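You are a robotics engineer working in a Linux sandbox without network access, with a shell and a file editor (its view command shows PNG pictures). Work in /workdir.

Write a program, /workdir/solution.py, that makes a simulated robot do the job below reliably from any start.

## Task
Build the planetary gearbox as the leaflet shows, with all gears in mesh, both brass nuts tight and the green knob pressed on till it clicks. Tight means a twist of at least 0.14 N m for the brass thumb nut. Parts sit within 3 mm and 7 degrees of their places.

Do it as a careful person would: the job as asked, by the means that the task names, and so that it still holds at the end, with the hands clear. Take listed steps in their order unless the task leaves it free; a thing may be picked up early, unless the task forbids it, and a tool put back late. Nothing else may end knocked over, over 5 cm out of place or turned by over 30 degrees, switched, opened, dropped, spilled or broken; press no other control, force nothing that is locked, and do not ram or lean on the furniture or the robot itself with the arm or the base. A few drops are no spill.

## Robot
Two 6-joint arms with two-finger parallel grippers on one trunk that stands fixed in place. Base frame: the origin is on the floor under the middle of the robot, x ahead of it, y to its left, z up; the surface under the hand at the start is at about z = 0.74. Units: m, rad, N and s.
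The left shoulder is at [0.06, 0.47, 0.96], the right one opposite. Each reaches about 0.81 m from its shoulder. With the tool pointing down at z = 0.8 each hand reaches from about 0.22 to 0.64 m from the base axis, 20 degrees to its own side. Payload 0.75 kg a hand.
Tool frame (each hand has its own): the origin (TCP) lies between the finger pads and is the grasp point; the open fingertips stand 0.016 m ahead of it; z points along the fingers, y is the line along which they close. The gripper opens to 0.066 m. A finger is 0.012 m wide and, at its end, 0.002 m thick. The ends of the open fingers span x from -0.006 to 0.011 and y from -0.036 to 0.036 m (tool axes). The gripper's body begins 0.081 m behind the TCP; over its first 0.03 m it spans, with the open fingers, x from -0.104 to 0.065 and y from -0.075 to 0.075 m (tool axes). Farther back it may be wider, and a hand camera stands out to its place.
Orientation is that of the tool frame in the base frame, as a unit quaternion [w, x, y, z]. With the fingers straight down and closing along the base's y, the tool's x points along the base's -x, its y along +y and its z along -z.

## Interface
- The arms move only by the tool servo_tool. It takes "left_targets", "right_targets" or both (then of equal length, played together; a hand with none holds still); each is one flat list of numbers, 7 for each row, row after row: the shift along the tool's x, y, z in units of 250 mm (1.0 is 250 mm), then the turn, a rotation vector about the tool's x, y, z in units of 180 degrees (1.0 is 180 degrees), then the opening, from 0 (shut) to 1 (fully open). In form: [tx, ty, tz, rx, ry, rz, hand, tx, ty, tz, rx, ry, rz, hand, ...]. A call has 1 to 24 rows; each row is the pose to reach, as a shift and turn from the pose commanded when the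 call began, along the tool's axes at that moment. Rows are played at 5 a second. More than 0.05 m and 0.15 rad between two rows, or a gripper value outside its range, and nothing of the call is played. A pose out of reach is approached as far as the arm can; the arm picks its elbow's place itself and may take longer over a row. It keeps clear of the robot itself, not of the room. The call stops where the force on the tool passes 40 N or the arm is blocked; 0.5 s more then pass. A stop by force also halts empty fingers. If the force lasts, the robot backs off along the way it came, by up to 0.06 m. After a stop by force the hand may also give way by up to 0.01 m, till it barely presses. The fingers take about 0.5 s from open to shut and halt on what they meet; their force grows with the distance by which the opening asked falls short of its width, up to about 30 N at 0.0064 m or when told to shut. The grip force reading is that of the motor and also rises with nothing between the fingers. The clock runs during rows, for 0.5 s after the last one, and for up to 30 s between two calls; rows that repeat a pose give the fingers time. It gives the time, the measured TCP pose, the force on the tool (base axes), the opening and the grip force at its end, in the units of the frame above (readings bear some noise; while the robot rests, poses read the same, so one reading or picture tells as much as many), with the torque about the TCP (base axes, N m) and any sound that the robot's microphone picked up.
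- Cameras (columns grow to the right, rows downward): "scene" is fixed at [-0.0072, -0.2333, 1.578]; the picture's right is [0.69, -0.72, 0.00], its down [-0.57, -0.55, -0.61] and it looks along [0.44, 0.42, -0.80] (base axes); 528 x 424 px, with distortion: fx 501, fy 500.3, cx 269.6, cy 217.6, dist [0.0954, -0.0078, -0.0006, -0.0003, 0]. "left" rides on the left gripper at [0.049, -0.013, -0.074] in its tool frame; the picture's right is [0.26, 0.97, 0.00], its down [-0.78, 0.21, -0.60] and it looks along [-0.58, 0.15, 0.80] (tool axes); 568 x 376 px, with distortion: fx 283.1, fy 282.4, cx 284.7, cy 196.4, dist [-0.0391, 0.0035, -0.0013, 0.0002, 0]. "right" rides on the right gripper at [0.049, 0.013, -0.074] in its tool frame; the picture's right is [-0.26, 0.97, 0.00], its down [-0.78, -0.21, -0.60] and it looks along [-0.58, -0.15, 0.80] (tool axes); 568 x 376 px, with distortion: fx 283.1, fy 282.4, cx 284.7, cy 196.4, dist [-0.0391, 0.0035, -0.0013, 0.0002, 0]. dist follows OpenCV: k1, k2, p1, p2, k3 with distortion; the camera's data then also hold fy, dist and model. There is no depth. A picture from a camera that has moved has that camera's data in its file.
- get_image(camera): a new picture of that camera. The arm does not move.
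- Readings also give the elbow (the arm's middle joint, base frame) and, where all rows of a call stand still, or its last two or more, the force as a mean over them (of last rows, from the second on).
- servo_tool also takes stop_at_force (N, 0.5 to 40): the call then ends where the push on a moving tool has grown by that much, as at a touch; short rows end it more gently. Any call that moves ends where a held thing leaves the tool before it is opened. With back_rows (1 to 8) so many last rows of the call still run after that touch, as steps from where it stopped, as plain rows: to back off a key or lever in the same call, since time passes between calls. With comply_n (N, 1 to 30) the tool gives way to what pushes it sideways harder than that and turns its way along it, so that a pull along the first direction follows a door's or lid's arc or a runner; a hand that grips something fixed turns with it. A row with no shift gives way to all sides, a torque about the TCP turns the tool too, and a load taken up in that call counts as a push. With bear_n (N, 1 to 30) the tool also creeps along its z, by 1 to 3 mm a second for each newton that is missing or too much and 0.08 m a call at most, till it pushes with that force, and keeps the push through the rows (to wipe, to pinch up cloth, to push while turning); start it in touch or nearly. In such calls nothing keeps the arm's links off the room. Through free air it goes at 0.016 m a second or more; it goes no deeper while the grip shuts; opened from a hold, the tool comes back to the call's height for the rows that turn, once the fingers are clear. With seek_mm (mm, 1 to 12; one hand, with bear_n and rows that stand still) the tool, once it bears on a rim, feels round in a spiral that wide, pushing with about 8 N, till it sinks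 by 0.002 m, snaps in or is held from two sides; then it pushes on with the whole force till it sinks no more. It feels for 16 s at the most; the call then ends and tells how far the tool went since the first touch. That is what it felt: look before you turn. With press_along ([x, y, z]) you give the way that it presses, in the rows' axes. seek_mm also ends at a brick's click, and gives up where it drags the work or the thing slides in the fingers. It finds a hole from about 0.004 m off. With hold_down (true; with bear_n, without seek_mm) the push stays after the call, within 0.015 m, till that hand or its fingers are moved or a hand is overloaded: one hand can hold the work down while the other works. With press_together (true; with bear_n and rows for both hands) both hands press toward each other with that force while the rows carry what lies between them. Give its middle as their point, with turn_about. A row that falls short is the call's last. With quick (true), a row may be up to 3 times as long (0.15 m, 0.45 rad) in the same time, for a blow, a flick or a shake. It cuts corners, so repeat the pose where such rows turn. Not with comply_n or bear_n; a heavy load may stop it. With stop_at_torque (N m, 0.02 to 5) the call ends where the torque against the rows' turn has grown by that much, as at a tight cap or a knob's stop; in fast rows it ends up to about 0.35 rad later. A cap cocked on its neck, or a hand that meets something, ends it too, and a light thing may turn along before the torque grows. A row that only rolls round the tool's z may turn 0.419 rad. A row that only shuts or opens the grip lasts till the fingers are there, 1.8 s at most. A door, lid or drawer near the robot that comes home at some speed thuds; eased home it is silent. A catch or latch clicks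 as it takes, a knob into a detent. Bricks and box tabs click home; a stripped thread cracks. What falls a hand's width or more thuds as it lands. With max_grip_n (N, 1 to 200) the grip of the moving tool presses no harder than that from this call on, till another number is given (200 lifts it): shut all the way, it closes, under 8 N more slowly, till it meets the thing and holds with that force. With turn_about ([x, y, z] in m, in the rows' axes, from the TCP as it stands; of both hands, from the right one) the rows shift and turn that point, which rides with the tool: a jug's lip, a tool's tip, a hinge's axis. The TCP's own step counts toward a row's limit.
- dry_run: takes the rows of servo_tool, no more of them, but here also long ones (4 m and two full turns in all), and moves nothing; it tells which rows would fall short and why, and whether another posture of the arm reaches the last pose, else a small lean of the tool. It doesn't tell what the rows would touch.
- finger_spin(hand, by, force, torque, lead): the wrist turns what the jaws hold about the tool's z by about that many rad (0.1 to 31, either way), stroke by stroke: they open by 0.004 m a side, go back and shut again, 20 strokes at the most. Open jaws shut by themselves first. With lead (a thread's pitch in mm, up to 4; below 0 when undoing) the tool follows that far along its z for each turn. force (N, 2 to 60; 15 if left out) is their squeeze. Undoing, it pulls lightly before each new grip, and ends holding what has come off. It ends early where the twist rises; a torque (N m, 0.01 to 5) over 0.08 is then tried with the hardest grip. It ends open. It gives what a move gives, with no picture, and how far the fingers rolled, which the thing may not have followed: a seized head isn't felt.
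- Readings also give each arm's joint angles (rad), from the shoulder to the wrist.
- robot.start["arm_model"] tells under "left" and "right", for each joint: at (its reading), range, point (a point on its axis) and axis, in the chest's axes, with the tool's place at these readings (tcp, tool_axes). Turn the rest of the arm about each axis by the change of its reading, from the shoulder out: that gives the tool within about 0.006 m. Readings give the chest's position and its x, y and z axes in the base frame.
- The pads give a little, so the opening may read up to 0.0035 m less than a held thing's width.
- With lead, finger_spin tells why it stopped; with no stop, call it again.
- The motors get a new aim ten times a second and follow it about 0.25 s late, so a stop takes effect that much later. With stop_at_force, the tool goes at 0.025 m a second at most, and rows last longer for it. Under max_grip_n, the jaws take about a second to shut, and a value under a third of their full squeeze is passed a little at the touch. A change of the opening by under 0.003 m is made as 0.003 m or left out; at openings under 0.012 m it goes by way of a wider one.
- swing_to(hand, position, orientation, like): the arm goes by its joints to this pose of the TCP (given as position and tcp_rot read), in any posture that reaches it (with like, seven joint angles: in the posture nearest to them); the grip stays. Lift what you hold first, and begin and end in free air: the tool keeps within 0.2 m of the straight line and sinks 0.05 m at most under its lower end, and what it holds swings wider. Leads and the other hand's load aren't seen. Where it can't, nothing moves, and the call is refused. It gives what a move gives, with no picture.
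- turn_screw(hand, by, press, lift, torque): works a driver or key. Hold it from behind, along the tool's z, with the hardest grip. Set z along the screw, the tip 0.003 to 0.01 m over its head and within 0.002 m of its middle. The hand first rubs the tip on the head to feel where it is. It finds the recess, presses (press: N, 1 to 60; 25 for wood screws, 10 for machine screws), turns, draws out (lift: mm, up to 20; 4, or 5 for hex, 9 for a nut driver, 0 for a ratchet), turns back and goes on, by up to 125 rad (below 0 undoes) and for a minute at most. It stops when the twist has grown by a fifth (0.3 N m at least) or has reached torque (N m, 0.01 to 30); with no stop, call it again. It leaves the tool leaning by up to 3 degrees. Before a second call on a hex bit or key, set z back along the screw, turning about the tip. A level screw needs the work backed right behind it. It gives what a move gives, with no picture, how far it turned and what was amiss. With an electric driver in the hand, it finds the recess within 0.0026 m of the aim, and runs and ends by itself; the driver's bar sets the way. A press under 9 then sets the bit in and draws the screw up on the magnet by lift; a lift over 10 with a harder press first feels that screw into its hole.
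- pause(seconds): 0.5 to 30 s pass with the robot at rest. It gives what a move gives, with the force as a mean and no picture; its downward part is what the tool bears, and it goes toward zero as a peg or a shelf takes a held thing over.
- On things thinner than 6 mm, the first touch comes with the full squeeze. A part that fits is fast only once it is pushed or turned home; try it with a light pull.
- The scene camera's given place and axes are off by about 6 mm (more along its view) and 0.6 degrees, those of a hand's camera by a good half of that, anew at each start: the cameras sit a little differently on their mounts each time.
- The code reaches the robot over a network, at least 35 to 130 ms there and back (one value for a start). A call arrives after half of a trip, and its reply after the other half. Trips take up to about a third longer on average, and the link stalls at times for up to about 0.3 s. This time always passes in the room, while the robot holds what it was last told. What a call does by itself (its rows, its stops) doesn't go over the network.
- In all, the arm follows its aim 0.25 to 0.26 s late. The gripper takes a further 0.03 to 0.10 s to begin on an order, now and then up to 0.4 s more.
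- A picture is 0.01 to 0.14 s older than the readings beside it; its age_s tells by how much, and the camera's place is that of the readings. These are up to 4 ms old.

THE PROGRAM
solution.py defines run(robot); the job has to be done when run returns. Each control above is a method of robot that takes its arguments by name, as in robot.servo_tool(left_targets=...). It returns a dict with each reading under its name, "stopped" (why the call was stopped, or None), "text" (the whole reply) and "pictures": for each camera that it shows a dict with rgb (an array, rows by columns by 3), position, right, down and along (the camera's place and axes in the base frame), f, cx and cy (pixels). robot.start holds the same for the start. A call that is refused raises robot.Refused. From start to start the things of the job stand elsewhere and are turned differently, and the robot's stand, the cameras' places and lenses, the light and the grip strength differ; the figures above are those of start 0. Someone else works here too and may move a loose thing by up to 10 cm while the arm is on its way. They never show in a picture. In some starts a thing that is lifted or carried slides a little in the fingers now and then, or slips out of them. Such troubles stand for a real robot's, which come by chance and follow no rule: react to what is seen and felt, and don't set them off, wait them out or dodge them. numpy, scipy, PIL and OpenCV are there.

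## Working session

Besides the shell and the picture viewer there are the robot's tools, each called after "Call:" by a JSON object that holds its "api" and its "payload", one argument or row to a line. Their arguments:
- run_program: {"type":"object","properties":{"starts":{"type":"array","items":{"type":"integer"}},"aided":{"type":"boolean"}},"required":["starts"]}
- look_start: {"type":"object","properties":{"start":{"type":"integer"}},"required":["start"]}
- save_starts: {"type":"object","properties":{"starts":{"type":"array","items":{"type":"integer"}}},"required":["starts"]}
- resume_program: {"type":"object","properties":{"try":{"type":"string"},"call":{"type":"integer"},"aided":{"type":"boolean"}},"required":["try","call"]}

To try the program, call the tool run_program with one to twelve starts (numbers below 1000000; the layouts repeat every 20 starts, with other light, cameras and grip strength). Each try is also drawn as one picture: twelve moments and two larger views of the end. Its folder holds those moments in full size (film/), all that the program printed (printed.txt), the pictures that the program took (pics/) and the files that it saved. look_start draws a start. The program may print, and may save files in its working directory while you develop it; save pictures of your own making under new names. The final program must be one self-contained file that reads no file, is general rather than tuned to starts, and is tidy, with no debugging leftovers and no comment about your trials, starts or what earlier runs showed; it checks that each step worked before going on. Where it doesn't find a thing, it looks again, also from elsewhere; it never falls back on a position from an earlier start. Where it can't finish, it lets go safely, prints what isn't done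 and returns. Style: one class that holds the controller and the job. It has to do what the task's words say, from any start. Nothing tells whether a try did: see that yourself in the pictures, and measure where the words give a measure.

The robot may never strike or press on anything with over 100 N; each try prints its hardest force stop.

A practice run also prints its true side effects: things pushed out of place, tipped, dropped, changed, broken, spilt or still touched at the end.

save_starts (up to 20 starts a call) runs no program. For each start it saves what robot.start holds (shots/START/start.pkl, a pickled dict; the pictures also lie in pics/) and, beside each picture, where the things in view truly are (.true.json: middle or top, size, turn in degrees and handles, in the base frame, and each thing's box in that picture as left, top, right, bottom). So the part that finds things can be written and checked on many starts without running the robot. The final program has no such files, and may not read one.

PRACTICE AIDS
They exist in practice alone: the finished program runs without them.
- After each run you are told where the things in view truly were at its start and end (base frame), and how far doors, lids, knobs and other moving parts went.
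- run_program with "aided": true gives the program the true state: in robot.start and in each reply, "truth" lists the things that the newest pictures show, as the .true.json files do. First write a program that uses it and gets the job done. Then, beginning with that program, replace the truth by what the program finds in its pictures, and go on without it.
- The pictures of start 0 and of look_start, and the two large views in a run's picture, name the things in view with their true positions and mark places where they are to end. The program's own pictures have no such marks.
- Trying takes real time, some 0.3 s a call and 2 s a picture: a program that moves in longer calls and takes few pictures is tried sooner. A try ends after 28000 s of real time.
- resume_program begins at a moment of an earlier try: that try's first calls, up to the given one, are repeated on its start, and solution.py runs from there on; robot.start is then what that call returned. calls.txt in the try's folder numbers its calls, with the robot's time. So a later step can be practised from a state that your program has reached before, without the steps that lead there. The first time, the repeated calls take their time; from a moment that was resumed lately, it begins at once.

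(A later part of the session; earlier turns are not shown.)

```bash
cd /workdir; cat src/j_hold.py src/j_nuts.py src/k_job.py src/e_take.py; cat dev/e_all.py dev/hooks.py dev/e_nut2.py
```

```text
    # ------------------------------------------------------------ taking and placing

    def sees(self, arm, part, least=0.3):
        score, count = self.look(arm).scores.get(id(part), (0, 0))
        #~ say("  sees", part.kind, score, count, err(self, part))
        return score > least

    def track(self, arm):
        """Follows the held part by sight; where it has slid too far for that, fits it anew."""
        part, view = arm.held, self.look(arm)
        score, count = view.scores.get(id(part), (0, 0))
        #~ say("  sees", part.kind, score, count, err(self, part))
        if score < 0.65 * part.score and part.kind != "axle":
            pinch, others = self.hand(arm) @ shift(z=-3), [body for body in self.scene() if body is not part]
            guesses = [lifted(pinch, -drop) @ turn(y=angle * DEG) @ inv(pinch) @ part.pose
                       for drop in (0, -3, 4) for angle in (0, -9, 9, -20, 20, -35, 35)]
            fits = [trial(part.kind, self.shapes, where, [view], others, (2, 2, 2, 0.08, 0.08, 0.08), (8, 4, 2.5))
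                    for where in guesses]
            best, where = max(fits, key=lambda found: found[0])
            #~ say("  regain", score, part.score, best, fits[0][0], gap(part.pose, where) * [1, 1, 1, 57, 57, 57])
            if best > max(1.25 * score, 0.65 * part.score):
                self.put(part, where, (1, 1, 1, 0.04, 0.04, 0.04))
                part.grip, score = inv(self.hand(arm)) @ where, best
        part.score += 0.2 * (score - part.score)

    def jostle(self, amount=1.0):
        """Allows for the play of the housing in its brackets and of the parts that turn in it."""
        self.loosen(self.housing, amount * np.array([0.25, 0.25, 0, 0, 0, 0.003]))
        for part in self.parts:
            if part.parent and part.kind in ("carrier", "planet", "sun"):
                self.loosen(part, amount * np.array([0.05, 0.05, 0, 0, 0, 0.02 if part.kind == "carrier" else 0.05]))

    def may_slide(self, arm, amount=1.0):
        """Allows for a held part to slide up or down in the fingers and to swivel between them."""
        hand = self.hand(arm)
        if arm.held.kind == "axle":  # it mirrors its surroundings, so sight alone cannot tell how it leans
            amount *= 0.1
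        self.loosen(arm.held, (0, 0, 0.25 * amount, 0, 0, 0), shift(*hand[:3, 3]))
        self.loosen(arm.held, amount * np.array([0.05, 0.04, 0.03, 0.003, 0.015, 0.003]), hand @ shift(z=-2))

    def shut(self, arm, **options):
        return self.set_opening(arm, 0, 2, **options)

    def reach_down(self, arm, target, low=1.2):
        """Brings the open hand down to the pose that target() gives, or till it touches."""
        for _ in range(4):
            self.hover(arm, backed(target(), 7), 4)
            for _ in range(10):
                way, goal = backing(target()), target()
                height = self.hand(arm)[2, 3] - goal[2, 3]
                sink = np.clip(0.8 * height - 0.2, 0, 3.0)
                off = goal[:3, 3] + way * (height - sink) / way[2] - self.hand(arm)[:3, 3]
                #~ say("   reach", off[:2], height, self.pressure(arm))
                if self.pressure(arm) > 3 or height < 0.8 and np.hypot(*off[:2]) < 1.3:
                    break
                self.nudge(arm, np.r_[0.7 * off[:2], -sink])
            if height > -low:
                break
        return height

    def pick(self, part, leg):
        """Takes a part with the planned grip."""
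        arm = leg.arm
        self.travel(arm, backed(part.pose @ leg.hand, 32), min(WIDE, leg.width + PICK_PLAY + 1))
        self.loosen(part, (0.5, 0.5, 0.02, 0, 0, 0.02))
        there = self.sees(arm, part, 0.22)
        if there:
            self.glide(arm, backed(part.pose @ leg.hand, 16))
        if not there or not self.sees(arm, part, 0.22):
            raise RuntimeError(f"the {part.kind} is not where it was")
        self.reach_down(arm, lambda: part.pose @ leg.hand)
        self.sees(arm, part)
        #~ say("  at", gap(part.pose @ leg.hand, self.hand(arm)) * [1, 1, 1, 57, 57, 57])
        self.shut(arm)
        #~ say("  shut", arm.opening, leg.width, gap(part.pose @ leg.hand, self.hand(arm)) * [1, 1, 1, 57, 57, 57])
        if not leg.width - 3.8 < arm.opening < leg.width + 1.5:
            self.set_opening(arm, min(WIDE, leg.width + PICK_PLAY))
            raise RuntimeError(f"the fingers did not close on the {part.kind} as planned")
        self.attach(arm, part, leg.width)
        self.loosen(part, (0.15, 1.5, 0.1, 0.03, 0.003, 0.05), self.hand(arm) @ shift(z=-2))
        self.learn(adjoint(inv(part.grip))[[1, 3]] @ self.own_slopes(part),
                   gap(np.eye(4), inv(leg.hand @ part.grip))[[1, 3]], (0.25, 0.015))
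        self.glide(arm, backed(self.hand(arm), 25), 5)
        self.may_slide(arm, 2)
        part.score *= 0.6
        self.track(arm)
        #~ say("  grip", arm.opening, gap(leg.hand, inv(part.grip)) * [1, 1, 1, 57, 57, 57])

    def release(self, arm):
        """Opens the fingers a little and draws them up and away."""
        self.drive(arm, [arm.q], free=False)
        self.set_opening(arm, min(WIDE, arm.held.width + PLACE_PLAY + 1.5), 2)
        part = self.detach(arm)
        self.glide(arm, backed(self.hand(arm), 30), 5)
        self.loosen(part, (1, 1, 2, 0.05, 0.05, 0.05))

    def bring(self, arm, place, height):
        """Carries the held part to a height above a place."""
        self.travel(arm, lifted(place, height) @ inv(arm.held.grip))
        self.may_slide(arm, 3)
        self.track(arm)

    def set_down(self, arm, place):
        part = arm.held
        self.bring(arm, place, 20)
        self.reach_down(arm, lambda: place @ inv(part.grip))
        self.release(arm)

    def fetch(self, part):
        """Gets a part into a hand, in a grip that suits its seat; returns that seat."""
        for _ in range(5):
            if not part.arm:
                leg = self.plan(part, self.seats(part))
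                if not leg:
                    raise RuntimeError(f"no hand can take the {part.kind}")
                #~ say("==", part.kind, leg.arm.name, lean(part.pose @ leg.hand), leg.cost, leg.final, leg.hand[:3, 3])
                self.pick(part, leg)
            leg = self.plan(part, self.seats(part))
            if not leg:
                raise RuntimeError(f"the {part.kind} cannot be put down")
            #~ say("  place", leg.cost, leg.final, leg.place[:3, 3], lean(leg.place @ leg.likeness @ inv(part.grip)))
            self.reframe(part, inv(leg.likeness))
            if leg.final:
                return lifted(leg.place, -DROPS[part.kind])
            self.set_down(part.arm, leg.place)
            self.locate(part)
        raise RuntimeError(f"found no good grip on the {part.kind}")

    def insert(self, arm, seat):
        """Lowers the held part into its seat, steering by sight and sliding it about on the rim."""
        part = arm.held
        entry = ENTRIES[part.kind]
        self.bring(arm, seat, entry + 16)
        for attempt in range(5):
            aside = 1.2 * bool(attempt) * np.array([np.cos(2.4 * attempt), np.sin(2.4 * attempt)])
            self.hover(arm, shift(*aside, entry + 7) @ self.home(part) @ inv(part.grip))
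            stuck = 0
            for _ in range(40):
                pressure = self.pressure(arm)
                self.jostle(1 if part.pose[2, 3] - seat[2, 3] < entry + 2 else 0.1)
                self.may_slide(arm, 1 if pressure > 1 else 0.3)
                self.track(arm)
                goal = self.home(part)
                off = goal[:3, 3] - part.pose[:3, 3]
                off, height, spin = off[:2], -off[2], heading(goal @ inv(part.pose))
                stuck = stuck + 1 if pressure > 1.8 else 0
                #~ say("   in", off, height, spin * 57, "tilt", tilt(inv(goal) @ part.pose) * 57, "F", pressure, stuck)
                if height < 0.6 or stuck >= 3 and height < min(entry - 1.3, DROPS[part.kind] + 0.5):
                    return
                if stuck > (4 if part.kind in ("axle", "sun") else 11):
                    break
                if height < entry - 2.4:
                    move = 0.6 * beyond(off, 1.2)
                elif stuck > 4:
                    move = 0.9 * (off + 0.45 * np.sqrt(stuck - 4) * np.array([np.cos(1.9 * stuck), np.sin(1.9 * stuck)]))
                else:
                    move = 0.9 * beyond(off + aside, 0.7) if stuck else 0.65 * (off + aside)
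                wait = entry + 0.8 < height < entry + 3.5 and np.hypot(*(off + aside)) > 1.0
                sink = 0 if wait or pressure > 3.5 else 1.2 if stuck else 2.5
                self.nudge(arm, np.r_[move, -sink], 0.6 * spin, part.grip[:3, 3])
            if height < entry - 4:
                return
        raise RuntimeError(f"the {part.kind} does not go in")

    # ------------------------------------------------------------ screwing and pressing

    def easy_run(self, arm, hands, maps):
        """The longest unbroken run of these hand poses that an arm can follow with ease."""
        costs = self.hand_costs(arm, hands, 32, maps)
        smooth = np.r_[True, np.abs(np.diff(self.joints(arm, hands), axis=0)).max(1) < 0.3]
        ends = np.flatnonzero(np.r_[True, ~((costs < 2.4) & smooth), True])
        k = np.diff(ends).argmax()
        return hands[ends[k]:ends[k + 1] - 1]

    def stroke_round(self, nut):
        """The arm with the longest clockwise stroke round a nut, and its hand poses about the origin."""
        centre, maps, strokes = shift(*self.home(nut)[:3, 3]), self.obstacles(nut), []
        for arm in self.arms:
            for lean in np.arange(-45, 46, 5) * DEG:
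                hands = shift(z=8) @ about(2, -np.arange(0, 660, 6) * DEG) @ DOWN @ turn(y=lean) @ shift(z=2)
                run = inv(centre) @ self.easy_run(arm, centre @ hands, maps)[:46]
                strokes.append((len(run) - 6 * abs(lean), arm, run))
        return max(strokes, key=lambda stroke: stroke[0])[1:]

    # ------------------------------------------------------------ the job

    def of_kind(self, kind):
        return [part for part in self.parts if part.kind == kind]

    def next_part(self):
        return next((part for part in self.parts if not part.parent), None)

    def bearer(self, part):
        kind = {"axle": "carrier", "planet": "carrier", "knob": "sun"}.get(part.kind)
        return self.of_kind(kind)[0] if kind else self.housing

    def bearing_of(self, part):
        """The direction in which a part lies from the middle of the housing, and its turn there."""
        local = inv(self.housing.pose) @ part.pose
        return np.arctan2(local[1, 3], local[0, 3]), heading(local)

    def seats(self, part):
        """The poses that a part may take in the gearbox, with its teeth set to mesh."""
        kind, base = part.kind, self.bearer(part).pose
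        if kind == "carrier":
            seats = shift(z=7) @ about(2, np.arange(0, 120, 10) * DEG)
        elif kind == "axle":
            seats = about(2, THIRDS) @ shift(ORBIT, 0, 9)
        elif kind == "planet":
            phase = 15 * DEG - 3 * heading(inv(self.housing.pose) @ base)
            seats = about(2, THIRDS) @ shift(ORBIT, 0, 17) @ turn(z=phase)
        elif kind == "sun":
            phases = [2 * way - spin + 15 * DEG for way, spin in map(self.bearing_of, self.of_kind("planet"))]
            seats = [shift(z=17) @ turn(z=np.angle(np.exp(12j * np.array(phases)).sum()) / 12)]
        elif kind == "nut":
            seats = [shift(0, side * STUD, 47) for side in SIDES]
        else:
            seats = [shift(z={"bearing": 6, "ring": 24, "cover": 38, "knob": 35.5}[kind])]
        taken = [other.pose[:2, 3] for other in self.of_kind(kind) if other.parent and other is not part]
        return np.array([seat for seat in base @ np.array(seats)
                         if all(np.hypot(*(seat[:2, 3] - place)) > 15 for place in taken)])

    def home(self, part):
        """The seat nearest to a part, facing as nearly like the part as it may."""
        seat = min(self.seats(part), key=lambda seat: np.hypot(*(seat[:2, 3] - part.pose[:2, 3])))
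        spin = heading(inv(seat) @ part.pose)
        return seat @ turn(z=spin - (wrap(spin, KEYED[part.kind]) if part.kind in KEYED else 0))

    def seated(self, part):
        """Tells if a part is seen to sit in its seat; if so, the filter takes it to sit just there."""
        off = gap(self.home(part), part.pose)
        #~ if np.hypot(*off[:2]) < 20: say("  left", off * [1, 1, 1, 57, 57, 57], err(self, part))
        if (np.hypot(*off[:2]) > 2.2 or not -4 < off[2] < 2.2 or np.hypot(*off[3:5]) > 6 * DEG
                or part.kind == "planet" and abs(off[5]) > MESH_PLAY):
            return False
        self.pin(part, self.home(part), (0.1, 0.1, 0.1, 0.005, 0.005, 9), self.bearer(part))
        part.parent = self.bearer(part)
        return True

    def check_teeth(self):
        """Marks the planet as undone whose teeth would stand most in the ring's way, if any do."""
        self.jostle(2)
        self.views_of([carry(self.housing.pose, (0, 0, 38))] * 2, 150)
        misses = [abs(heading(inv(self.home(planet)) @ planet.pose)) for planet in self.of_kind("planet")]
        #~ say("  teeth", 15 * np.array(misses))
        if max(misses) > MESH_PLAY:
            self.of_kind("planet")[np.argmax(misses)].parent = None
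            raise RuntimeError("a planet's teeth are in the ring's way")

    def mount(self, part):
        if not part.arm:
            if part.kind == "ring":
                self.check_teeth()
            self.locate(part)
            if self.seated(part):
                return
        seat = self.fetch(part)
        arm = part.arm
        #~ snapshot(self, "held " + part.kind); self.seat_now = seat
        self.insert(arm, seat)
        #~ snapshot(self, "in " + part.kind)
        if part.kind == "nut":
            self.screw_down(arm)
        elif part.kind == "knob":
            self.press_on(arm)
        self.release(arm)
        if not (self.sees(arm, part, 0.2) and self.seated(part)):
            raise RuntimeError(f"the {part.kind} is not seen in its place")
        #~ snapshot(self, part.kind)

    def recover(self):
        """After a mishap, lifts the working hand clear."""
        for arm in self.arms:
            if not arm.parked:
                self.glide(arm, backed(self.hand(arm), 30), 5)

    def assemble(self):
        """Mounts the parts in the leaflet's order, trying again after mishaps."""
        mishaps = 0
        while self.next_part():
            try:
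                self.mount(self.next_part())
            except RuntimeError as trouble:
                print(f"Trying again: {trouble}.")
                #~ say("TROUBLE", trouble); snapshot(self, "trouble")
                mishaps += 1
                if mishaps > 3:
                    raise
                self.recover()


# ---------------------------------------------------------------- grips

# Where each kind can be gripped: the hand's turns about the part's axis (degrees), the point
# between the fingers, the width there, and how far the tips may go beyond that point, at a cost.
DEEP = ((2.5, 0), (0, 0.4))
SITES = {
    "bearing": [([0], (0, 0, 6.5), 26, ((1.5, 0), (0.6, 0.4)))],
    "carrier": [([0], (17, 0, 12), 16, DEEP)],
    "axle": [([0], (0, 0, 17), 10, DEEP), ([0], (0, 0, 14), 10, ((0, 0.6),))],
    "planet": [([0], (0, 0, 8), 34.4, DEEP)],
    "ring": [(range(25, 160, 10), (0, 48.7, 7), 10.8, DEEP)],
    "sun": [([0, 10, 20], (0, 0, 30), 12, DEEP), ([0], (0, 0, 15), 34.4, ((2, 1.2),))],
    "cover": [(range(0, 180, 15), (0, 0, 11), 26.2, ((3.5, 0), (1.5, 0.3), (0.5, 0.8))),
              (range(25, 160, 10), (0, 50.5, 5), 7, ((1, 1.5),))],
    "nut": [([0], (0, 0, 8.5), 20.5, DEEP), ([0], (0, 0, 7), 20.5, ((0, 0.6),))],
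    "knob": [([0], (0, 0, 7.5), 31.2, DEEP)],
}
# The tilts, besides upright, in which a kind can be laid down for a new grip.
LYING = {"axle": [90], "nut": [90], "knob": [90], "sun": [117], "carrier": []}
STEEPEST = np.cos(56 * DEG)


def make_grips(kind, shape):
    """The ways to hold a part: hand poses in the part's frame, with their widths and costs."""
    hands, widths, costs = [], [], []
    leans = np.arange(-180, 180, 5) * DEG
    for angles, point, width, depths in SITES[kind]:
        rolls = about(2, [0, np.pi] if any(point[:2]) else [0])
        turns = (about(2, np.array(angles) * DEG)[:, None, None] @ shift(*point) @ rolls[:, None] @ DOWN
                 @ about(1, leans)).reshape(-1, 4, 4)
        points = np.vstack(hand_skin(width + 2.5))
        for depth, cost in depths:
            poses = turns @ shift(z=depth)
            poses = poses[~filled(shape, points @ poses[:, :3, :3].swapaxes(1, 2) + poses[:, None, :3, 3]).any(1)]
            hands.append(poses)
            widths += [width] * len(poses)
            costs += [cost] * len(poses)
    return Record(hands=np.vstack(hands), widths=np.array(widths), costs=np.array(costs, float))


def likenesses(kind, shape, where=np.eye(4)):
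    """The moves, in its own frame, after which a part at this pose looks the same."""
    level = 0 if PERIODS[kind] else np.arctan2(where[2, 1], where[2, 0])
    spins = about(2, level + np.arange(0, 2 * np.pi - 0.01, PERIODS[kind] or 10 * DEG))
    if kind in TWO_FACED:
        return np.r_[spins, spins @ shift(z=shape.hi[2]) @ turn(y=np.pi)]
    return spins


def resting_turns(kind, shape):
    """The poses in which a part stays put on a level top at the origin."""
    turns = list(about(2, np.arange(0, PERIODS[kind] or 1, 1 if not PERIODS[kind] else 15 * DEG)))
    turns += [turn(z=a * DEG) @ turn(y=t * DEG) @ shift(z=-shape.middle[2])
              for t in LYING.get(kind, []) for a in range(0, 360, 30)]
    return np.array([lifted(t, -carry(t, shape.cloud)[:, 2].min()) for t in turns])


def backing(hand):
    """The way up that keeps a thing between the open fingers."""
    return unit(UP - hand[:3, 1] * hand[2, 1])


def backed(hand, distance):
    return shift(*distance * backing(hand)) @ hand


PICK_PLAY, PLACE_PLAY, REGRIP = 9.0, 3.0, 2.5
# The turn by which the seat of a kind repeats, where its turn matters.
KEYED = {"planet": 30 * DEG, "ring": np.pi, "sun": 30 * DEG, "cover": np.pi}
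MESH_PLAY = 5.5 * DEG  # the chamfers of the ring turn a planet into mesh from this far off
# How far above its place each kind may be let go.
DROPS = {"bearing": 4, "carrier": 1.5, "axle": 1.5, "planet": 2, "ring": 2, "sun": 1, "cover": 3, "nut": 6, "knob": 4}
# The height above its place at which each kind first meets what guides it there.
ENTRIES = {"bearing": 5, "carrier": 7, "axle": 8, "planet": 16, "ring": 30, "sun": 14, "cover": 23, "nut": 7, "knob": 11}
def stop(b,arm): raise SystemError('stop here')
GearboxBuilder.screw_down=GearboxBuilder.press_on=stop
def experiment(b):
    if not SNAP: b.take_stock(); snapshot(b,'found')
    b.assemble()
import pickle,time,traceback,base64,copy
np.set_printoptions(precision=2,suppress=True,linewidth=200)
TRACE=[];VIEWS=[];SAID=[];SNAP=None;SNAPS=[];OFFLINE=False
def say(*a):
    line=f'[{len(TAPE.log)}] '+' '.join('%.2f'%x if isinstance(x,float) else str(x) for x in a); SAID.append(line)
    if OFFLINE: print(line)
def strip(r):
    r=dict(r); r['pictures']={c:{k:v for k,v in p.items() if k!='rgb'} for c,p in r.get('pictures',{}).items()}; return r
class Tape:
    def __init__(s,robot): s.r=robot; s.start=robot.start; s.Refused=robot.Refused; s.log=[]; s.truth=robot.start.get('truth')
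    def __getattr__(s,name):
        def call(**k):
            try: r=getattr(s.r,name)(**k)
            except s.Refused as e:
                s.log.append((name,k,str(e))); say('REFUSED',name,str(e)[:300]); raise
            s.log.append((name,k,strip(r)))
            if r.get('truth'): s.truth=r['truth']
            return r
        return call
def snapshot(b,tag):
    say('SNAP',tag)
    d=dict(spread=b.spread.copy(),arms=[{k:copy.deepcopy(v) for k,v in vars(a).items() if k!='held'} for a in b.arms],
           parts=[{k:(v.name if k=='arm' and v else v.slot if k=='parent' and v else copy.deepcopy(v)) for k,v in vars(p).items() if k!='shape'} for p in [b.housing]+b.parts])
    SNAPS.append((len(TAPE.log),tag,d))
def restore(b,d):
    b.spread=d['spread'].copy(); b.overview=[]
    for a,x in zip(b.arms,d['arms']): vars(a).update(copy.deepcopy(x)); a.held=None
    for p,x in zip([b.housing]+b.parts,d['parts']):
        vars(p).update(copy.deepcopy(x))
        if p.parent: p.parent=([b.housing]+b.parts)[(p.parent-42)//6]
        if p.pose is not None: p.shape=shape_at(b.shapes,p.kind,p.pose)
        if p.arm: p.arm=[a for a in b.arms if a.name==p.arm][0]; p.arm.held=p
def run(robot):
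    global TAPE,B
    TAPE=Tape(robot); t=time.process_time()
    try:
        B=GearboxBuilder(TAPE)
        if SNAP: restore(B,pickle.loads(base64.b64decode(SNAP)))
        experiment(B)
    except Exception: 
        say(traceback.format_exc()); print(traceback.format_exc()[-150:])
    print('calls',len(TAPE.log),'cpu',round(time.process_time()-t))
    if not OFFLINE:
        open('said.txt','w').write('\n'.join(SAID)+'\n')
        pickle.dump(dict(start=strip(robot.start),log=TAPE.log,trace=TRACE,snaps=SNAPS,snap=SNAP),open('tape.pkl','wb'))
NAME={'bearing':'bearing','carrier':'carrier','axle':'axle','planet':'planet gear','ring':'ring gear','sun':'sun','cover':'cover','nut':'nut','knob':'knob','housing':'housing'}
def truths(kind,truth=None):
    T=truth or TAPE.truth or []; O=[t for t in list(T)+list(TAPE.start.get('truth') or []) if 'board' in t['name']]
    if not O: return []
    return [dict(t,at=1000*(np.array(t['centre'])-[*O[0]['centre'][:2],.752])) for t in T if NAME[kind] in t['name']]
def err(b,part):
    T=truths(part.kind)
    if not T: return ''
    m=carry(part.pose,b.shapes[part.kind].middle); t=min(T,key=lambda t:np.linalg.norm(t['at']-m))
    return f"err {(m-t['at']).round(1)} true {t['at'].round(0)} tilt {tilt(part.pose)/DEG:.0f}/{t['tilt']:.0f}"
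def cheat(b,V):
    T=[]
    for l in [TAPE.start]+[l[2] for l in TAPE.log]:
        for t in l.get('truth') or []:
            if not any(u['name']==t['name'] and np.linalg.norm(np.subtract(u['centre'],t['centre']))<.004 for u in T): T.append(t)
    for kind in CUES:
        for p,t in zip([p for p in b.parts if p.kind==kind],truths(kind,T)):
            sc,w=best_pose(kind,b.shapes,(1,*t['at'][:2],int(kind=='axle' and 45<t['tilt']<135)),V,b.scene(),b.terrain())
            if kind in('ring','cover') and t['tilt']<3: w=shift(*t['at'][:2],t['at'][2]-b.shapes[kind].middle[2])@turn(z=(t['yaw']+90)*DEG)
            b.put(p,w,(1.5,1.5,1.5,.08,.08,.08)); b.rest(p); say(kind,sc,w[:3,3],tilt(p.pose)/DEG)
def lean(h): return np.arctan2(h[2,0],-h[2,2])/DEG
def nut(b,p):
    t=min(truths('nut'),key=lambda t:np.linalg.norm(t['at']-p.pose[:3,3])); return f"true {t['at'].round(0)} yaw {t['yaw']} est {gap(b.home(p),p.pose)[:3].round(1)}"
def experiment(b):
    p=b.next_part(); arm,S=b.stroke_round(p); S=lifted(S,-2.5)
    def at(): return shift(*b.home(p)[:3,3])@S
    b.reach_down(arm,lambda:at()[0]); b.shut(arm)
    for k in range(16):
        aim=arm.aim+[0,0,0,0,0,4*DEG]
        st=b.send(arm,[aim]*3,[0]*3); r=TAPE.log[-1][2]; b.picture(arm)
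        say(k,st,arm.opening,r['left_grasp_force'],'tw',arm.twist,'lag',(arm.aim-arm.q)[5]/DEG,gap(at()[0],b.hand(arm))[:3].round(1),nut(b,p),[l for l in r['text'].split('\n') if 'sound' in l])
        if st: break
    b.set_opening(arm,30); b.glide(arm,backed(b.hand(arm),30))
```

```bash
cd /workdir; cat src/e_hand.py src/e_kin.py src/e_land.py; cat dev/e_nut.py dev/lg.sh dev/st.sh dev/snap.py dev/build.py
```

```text
# ---------------------------------------------------------------- the hand

# The hand frame has the tool's axes and its origin midway between the fingertips.
WIDE = 66.0
PADS = shift(z=1.5)  # the fingers touch things this much beyond where they are seen to end
FINGER = (
    [(x, y, 0) for x in (-4.8, 4.8) for y in (-0.2, 2.2)]
    + [(-38, 9.3, -88), (-38, 38, -88), (17, 6.2, -57), (16.3, 28, -57)],
    [(x, y, z) for x, z in ((19, -56), (24, -61), (25, -68), (23, -73), (16, -77), (14, -95),
                            (-20, -95), (0, -56)) for y in (-0.108 * z, 26)],
)
PALM = [(x, y, z) for x in (-104, 68) for y in (-75, 75) for z in (-97, -130)]
CAMERA = [(x, y, z) for x, z in ((32, -76), (70, -104)) for y in (-36, 36)] + [(32, 0, -104)]


def finger_planes(mount, opening):
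    """The fingers as convex bodies in the frame of a camera with this pose in the hand."""
    return [ConvexHull(carry(inv(PADS @ mount), (np.array(piece) + [0, opening / 2, 0]) * [1, side, 1])).equations
            for piece in FINGER for side in SIDES]


def finger_lines(opening, camera_y):
    """Points on the fingers' straight edges that a hand camera sees against the work.

    Each row holds the place, the edge's direction and a place inside the finger.
    """
    front, back = (4.75, -0.3, 0), (-4.75, -0.3, 0)
    rows = []
    for side in SIDES:
        lines = [((4.75, 2.1, 0), (17, 29.5, -61), 0.06, 0.55, 16)]
        if opening / 2 > side * camera_y + 6:
            lines += [(front, back, 0.2, 0.8, 5), (back, (-27.7, 6.2, -61), 0.05, 0.9, 16)]
        elif opening / 2 < side * camera_y - 2:
            lines += [(front, (17, 6.2, -61), 0.06, 0.4, 16)]
        for a, b, first, last, count in lines:
            a, b, core = ((np.array(p) + [0, opening / 2, 0]) * [1, side, 1] for p in (a, b, (3, 4, -26)))
            rows += [np.r_[a + t * (b - a), unit(b - a), core] for t in np.linspace(first, last, count)]
    return np.array(rows)


def fit_mount(views, mount):
    """The camera's pose in the hand, from where the fingers' edges lie in its pictures."""
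    moved = np.zeros(6)
    prior = np.diag(np.array([4, 4, 5, 0.006, 0.006, 0.006]) ** -2)
    for reach in (36, 26, 18, 12, 6, 6, 3, 3, 3):
        info, pull = prior.copy(), -prior @ moved
        back = inv(PADS @ mount @ step(moved))
        for view in views:
            rows = finger_lines(view.opening, mount[1, 3])
            points = carry(back, rows[:, :3])
            uv = project(view, points)
            normal = unit(project(view, carry(back, rows[:, :3] + 0.1 * rows[:, 3:6])) - uv)[:, ::-1] * [1, -1]
            normal *= np.sign(((uv - project(view, carry(back, rows[:, 6:]))) * normal).sum(1))[:, None]
            steps = np.arange(-reach - 1, reach + 1.01, 0.25)
            line = sample(view.image, uv[:, None] + normal[:, None] * steps[:, None]).mean(2)
            dark = 0.5 * np.median(view.image) + 12
            rise = (line[:, 8:] - line[:, :-8]) * (line[:, :-8] < dark)
            off = steps[4:-4][rise.argmax(1)]
            trust = (rise.max(1) > 0.35 * dark) * inside(view, uv) / (1 + (off / (0.35 * reach)) ** 2)
            slopes = -pixel_slopes(view, points, normal)
            info += slopes.T @ (slopes * trust[:, None])
            pull += slopes.T @ (trust * off)
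        moved += np.linalg.solve(info, pull)
    return mount @ step(moved)


def thinned(points, spacing):
    return points[np.unique(np.round(points / spacing) @ [1, 1e3, 1e6], return_index=True)[1]]


def skin(corners, spacing):
    """Points all over a convex body."""
    corners = np.array(corners, float)
    t = np.linspace(0, 1, 90)
    u, v = (a.ravel() for a in np.meshgrid(t, t))
    weights = np.c_[u, v, 1 - u - v][u + v <= 1]
    faces = [weights @ corners[face] for face in ConvexHull(corners).simplices]
    return thinned(np.vstack([corners] + faces), spacing)


TIP_SKIN = skin(FINGER[0], 2.6)
TIP_SKIN = TIP_SKIN[TIP_SKIN[:, 2] > -30]
FINGER_SKIN = np.vstack([skin(piece, 11) for piece in FINGER])
FINGER_SKIN = FINGER_SKIN[FINGER_SKIN[:, 2] <= -30]
PALM_SKIN = np.vstack([skin(PALM, 16), skin(CAMERA, 16)])
PALM_SKIN = np.r_[PALM_SKIN[(PALM_SKIN[:, 2] > -105) | (np.abs(PALM_SKIN[:, 0] + 18) > 80)],
                  [(x, y, z) for x in (-60, 60) for y in (-50, 50) for z in (-170, -215, -260)]]


def hand_skin(opening):
    """Points on the fingertips, and points on the rest of the hand."""
    tips, fingers = (np.vstack([(points + [0, opening / 2, 0]) * [1, side, 1] for side in SIDES])
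                     for points in (TIP_SKIN, FINGER_SKIN))
    return tips, np.vstack([fingers, PALM_SKIN])


# ---------------------------------------------------------------- the arm

UPPER, FOREARM, WRIST = np.array([59.55, 0.0, 300.0]), 300.0, 200.0
TIP = shift(2.3, 0, 16.7)
DOWN = turn(y=np.pi)
JOINT_LOW = np.array([-2.6, -1.2, 0.42, -2.2, 0.35, -2.9])
JOINT_HIGH = np.array([2.6, 1.14, 2.55, 2.2, 2.05, 2.9])
JOINT_EASE = np.array([0.2, 0.15, 0.35, 0.3, 0.4, 0.12])
FINE_JOINTS = np.array([False, True, False, True, True, True])


def about(axis, angles):
    """A stack of poses that turn about one axis."""
    angles = np.asarray(angles, float)
    t = np.tile(np.eye(4), angles.shape + (1, 1))
    i, j = (axis + 1) % 3, (axis + 2) % 3
    t[..., i, i] = t[..., j, j] = np.cos(angles)
    t[..., j, i], t[..., i, j] = np.sin(angles), -np.sin(angles)
    return t


def forward(q):
    """The tool's pose from the shoulder, for joint angles in the right arm's sense."""
    q = np.moveaxis(np.asarray(q, float), -1, 0)
    return (about(2, q[0]) @ about(1, q[1]) @ shift(*UPPER) @ about(1, q[2]) @ shift(z=FOREARM)
            @ about(2, q[3]) @ about(1, q[4]) @ about(2, q[5]) @ shift(z=WRIST))


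def backward(tool):
    """The joint angles for tool poses; beyond its reach the arm comes out stretched."""
    x, y, z = np.moveaxis(tool[..., :3, 3] - WRIST * tool[..., :3, 2], -1, 0)
    upper, kink = np.linalg.norm(UPPER), np.arctan2(UPPER[0], UPPER[2])
    d = np.clip(np.sqrt(x * x + y * y + z * z), 60, upper + FOREARM - 0.8)
    waist = np.arctan2(y, x)
    shoulder = (np.arctan2(np.hypot(x, y), z) - kink
                - np.arccos((upper ** 2 + d * d - FOREARM ** 2) / (2 * upper * d)))
    elbow = np.arccos((d * d - upper ** 2 - FOREARM ** 2) / (2 * upper * FOREARM)) + kink
    m = about(1, -shoulder - elbow) @ about(2, -waist) @ tool
    return np.stack([waist, shoulder, elbow, np.arctan2(m[..., 1, 2], m[..., 0, 2]),
                     np.arccos(np.clip(m[..., 2, 2], -1, 1)),
                     np.arctan2(m[..., 2, 1], -m[..., 2, 0])], -1)


def jacobian(q):
    """The step of the hand, in its own axes, for each radian of each joint."""
    d = inv(forward(q) @ TIP) @ forward(q + 1e-5 * np.eye(6)) @ TIP
    return np.array([d[:, 0, 3], d[:, 1, 3], d[:, 2, 3], d[:, 2, 1], d[:, 0, 2], d[:, 1, 0]]) / 1e-5


def strain(q):
    """A cost for postures near the ends of the joints' ranges, infinite beyond them."""
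    room = np.minimum(q - JOINT_LOW, JOINT_HIGH - q)
    return np.where(room.min(-1) < 0, np.inf, (np.clip(1 - room / JOINT_EASE, 0, 1) ** 2).sum(-1))


def straight(a, b, stride=12.0, twist=0.1):
    """Poses along the straight way from a to b, without a."""
    d = gap(a, b)
    count = int(max(np.linalg.norm(d[:3]) / stride, np.linalg.norm(d[3:]) / twist)) + 1
    return np.array([a @ step(d * k / count) for k in range(1, count + 1)])


def slack(q):
    """How far each joint's aim leads the joint when it moves down (row 0) or up (row 1) in angle."""
    forearm = 3.6 * np.sin(q[1] + q[2])
    load = forearm + 6.6 * np.sin(q[1] + 0.2)
    return 1e-3 * np.array([[-2, -12 - 4.7 * load, -2 - 3 * forearm, -1, -2, -1],
                            [2, 8 - 1.8 * load, 5 - forearm, 1, 0, 1]])


def adjoint(t):
    """Takes a small step in the frame of a parent to the frame that has the pose t in it."""
    r = t[:3, :3].T
    return np.block([[r, r @ np.cross(np.eye(3), -t[:3, 3])], [np.zeros((3, 3)), r]])




# ---------------------------------------------------------------- the terrain

GROUND_X, GROUND_Y = np.arange(-340, 341), np.arange(-700, 701)
LEAFLET = 148


def ground_cell(points):
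    column = np.clip((points[..., 0] - GROUND_X[0] + 0.5).astype(np.int32), 0, len(GROUND_X) - 1)
    row = np.clip((points[..., 1] - GROUND_Y[0] + 0.5).astype(np.int32), 0, len(GROUND_Y) - 1)
    return row * len(GROUND_X) + column


def bare_ground(board):
    """The heights of the table and the board."""
    return np.maximum(board.top.take(board.cell_of(*np.meshgrid(GROUND_X, GROUND_Y))), TABLE).astype(np.float32)


def widened(height, radius):
    return cv2.dilate(height, cv2.getStructuringElement(cv2.MORPH_ELLIPSE, (2 * radius + 1,) * 2))


def narrowed(height, radius):
    return -widened(-height, radius)


def fenced(height, radius):
    """A terrain with a margin round everything, and with the leaflet that leans behind the board."""
    return widened(np.maximum(height, np.clip(1.75 * (GROUND_X - LEAFLET), TABLE, 265).astype(np.float32)), radius)


def clearance(poses, points, height):
    """For each pose, how far the lowest of these points stays above the terrain."""
    poses = poses.astype(np.float32)
    placed = points.astype(np.float32) @ poses[..., :3, :3].swapaxes(-1, -2) + poses[..., None, :3, 3]
    return (placed[..., 2] - height.take(ground_cell(placed))).min(-1)


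def nut(b,p):
    t=min(truths('nut'),key=lambda t:np.linalg.norm(t['at']-p.pose[:3,3])); return f"true {t['at'].round(0)} yaw {t['yaw']} tilt {t['tilt']} est {gap(b.home(p),p.pose)[:3].round(1)}"
def experiment(b):
    p=b.next_part(); arm=p.arm; say('hand',lean(b.hand(arm)),arm.q)
    b.release(arm); b.sees(arm,p); say('released',nut(b,p))
    arm,S=b.stroke_round(p); say('stroke',arm.name,len(S)*6-6,lean(S[0]))
    def at(): return shift(*b.home(p)[:2,3],p.pose[2,3])@S
    b.travel(arm,backed(at()[0],25),30); b.sees(arm,p); b.reach_down(arm,lambda:at()[0]); b.sees(arm,p); snapshot(b,'ready')
    for k in range(N):
        b.shut(arm); o=arm.opening; t0=arm.twist; h0=b.hand(arm)
        st=b.drive(arm,b.joints(arm,at()[1:]),free=False,**OPT); t1=arm.twist; h1=b.hand(arm); f=arm.force; o1=arm.opening
        b.set_opening(arm,30,2)
        b.drive(arm,b.joints(arm,lifted(at()[::-1],3))); b.hover(arm,at()[0])
        b.loosen(p,(0,0,.5,0,0,0)); b.jostle(); b.sees(arm,p); say('spun',st,o,o1,'tw',t0,t1,'F',f,gap(at()[0],h0)[:3].round(1),gap(at()[-1],h1)[:3].round(1),nut(b,p))
N=10;OPT={}
#!/bin/bash
# compact log: lg.sh RUNGLOB [lines]
cat $(ls -d /workdir/runs/$1*|head -1)/said.txt | grep -v "reach\|sees\|  at\|  shut\|SNAP\|found\|calib\|board\|  grip" | awk '/   in /{n++; last=$0; next} {if(n)print n" steps; last:",last; n=0; print} END{if(n)print n" steps; last:",last}' | tr -s ' ' | cut -c1-130 | tail -${2:-70}
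#!/bin/bash
# st.sh RUN FROM TO : servo steps, one a line
awk -v a=$2 -v b=$3 '{n=substr($1,2)+0} n>=a&&n<=b&&/sees/{s=$0; sub(/.*sees [a-z]* /,"",s); if(p)print p; p=$1" "s; next} n>=a&&n<=b&&/   in /{s=$0; sub(/.*in /,"",s); print p" | "s; p=""; next} n>=a&&n<=b&&!/SNAP|reach/{if(p)print p; p=""; print}' $(ls -d /workdir/runs/$1*|head -1)/said.txt | tr -s ' ' | sed 's/\[ /[/g; s/ \]/]/g; s/true //; s/err //; s/tilt //g'
"""snap.py RUN CALL|TAG[:n] -> /tmp/snap.pkl (state after that call of the tape); prints the call to resume from"""
from replay import *
def own(run,stop=None,quiet=True):
    d=glob.glob(f'/workdir/runs/{run}*')[0]; ns={}; exec(compile(open(d+'/solution.py').read(),d+'/solution.py','exec'),ns); return replay(run,None,stop,quiet,ns)
if __name__=='__main__':
    d=glob.glob(f'/workdir/runs/{sys.argv[1]}*')[0]; T=pickle.load(open(d+'/tape.pkl','rb'))
    offset=int(open(d+'/calls.txt').read().strip().split('\n')[-1].split()[0])-len(T['log'])
    if sys.argv[2].isdigit():
        ns=own(sys.argv[1],int(sys.argv[2])); ns['snapshot'](ns['B'],'x'); S=ns['SNAPS'][-1]
    else:
        tag,_,n=sys.argv[2].partition(':'); S=[s for s in T['snaps'] if s[1]==tag][int(n or 0)]
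    pickle.dump(S[2],open('/tmp/snap.pkl','wb')); print(os.path.basename(d),'call',S[0]+offset)
"""build.py final | build.py dev EXPERIMENT.py [snapshot.pkl]"""
import sys,glob,re,base64
src=''.join(open(f).read() for f in sorted(glob.glob('/workdir/src/[a-z]_*.py')))
if sys.argv[1]=='final':
    out=re.sub(r'(?m)^ *#~ .*\n','',src)
else:
    out=re.sub(r'(?m)^( *)#~ ',r'\1',src)+'\n\n'+open('/workdir/dev/hooks.py').read()+'\n'+open(sys.argv[2]).read()
    if len(sys.argv)>3: out+='\nSNAP=%r\n'%base64.b64encode(open(sys.argv[3],'rb').read())
open('/workdir/solution.py','w').write(out); compile(out,'solution.py','exec'); print(len(out.splitlines()),'lines')
```

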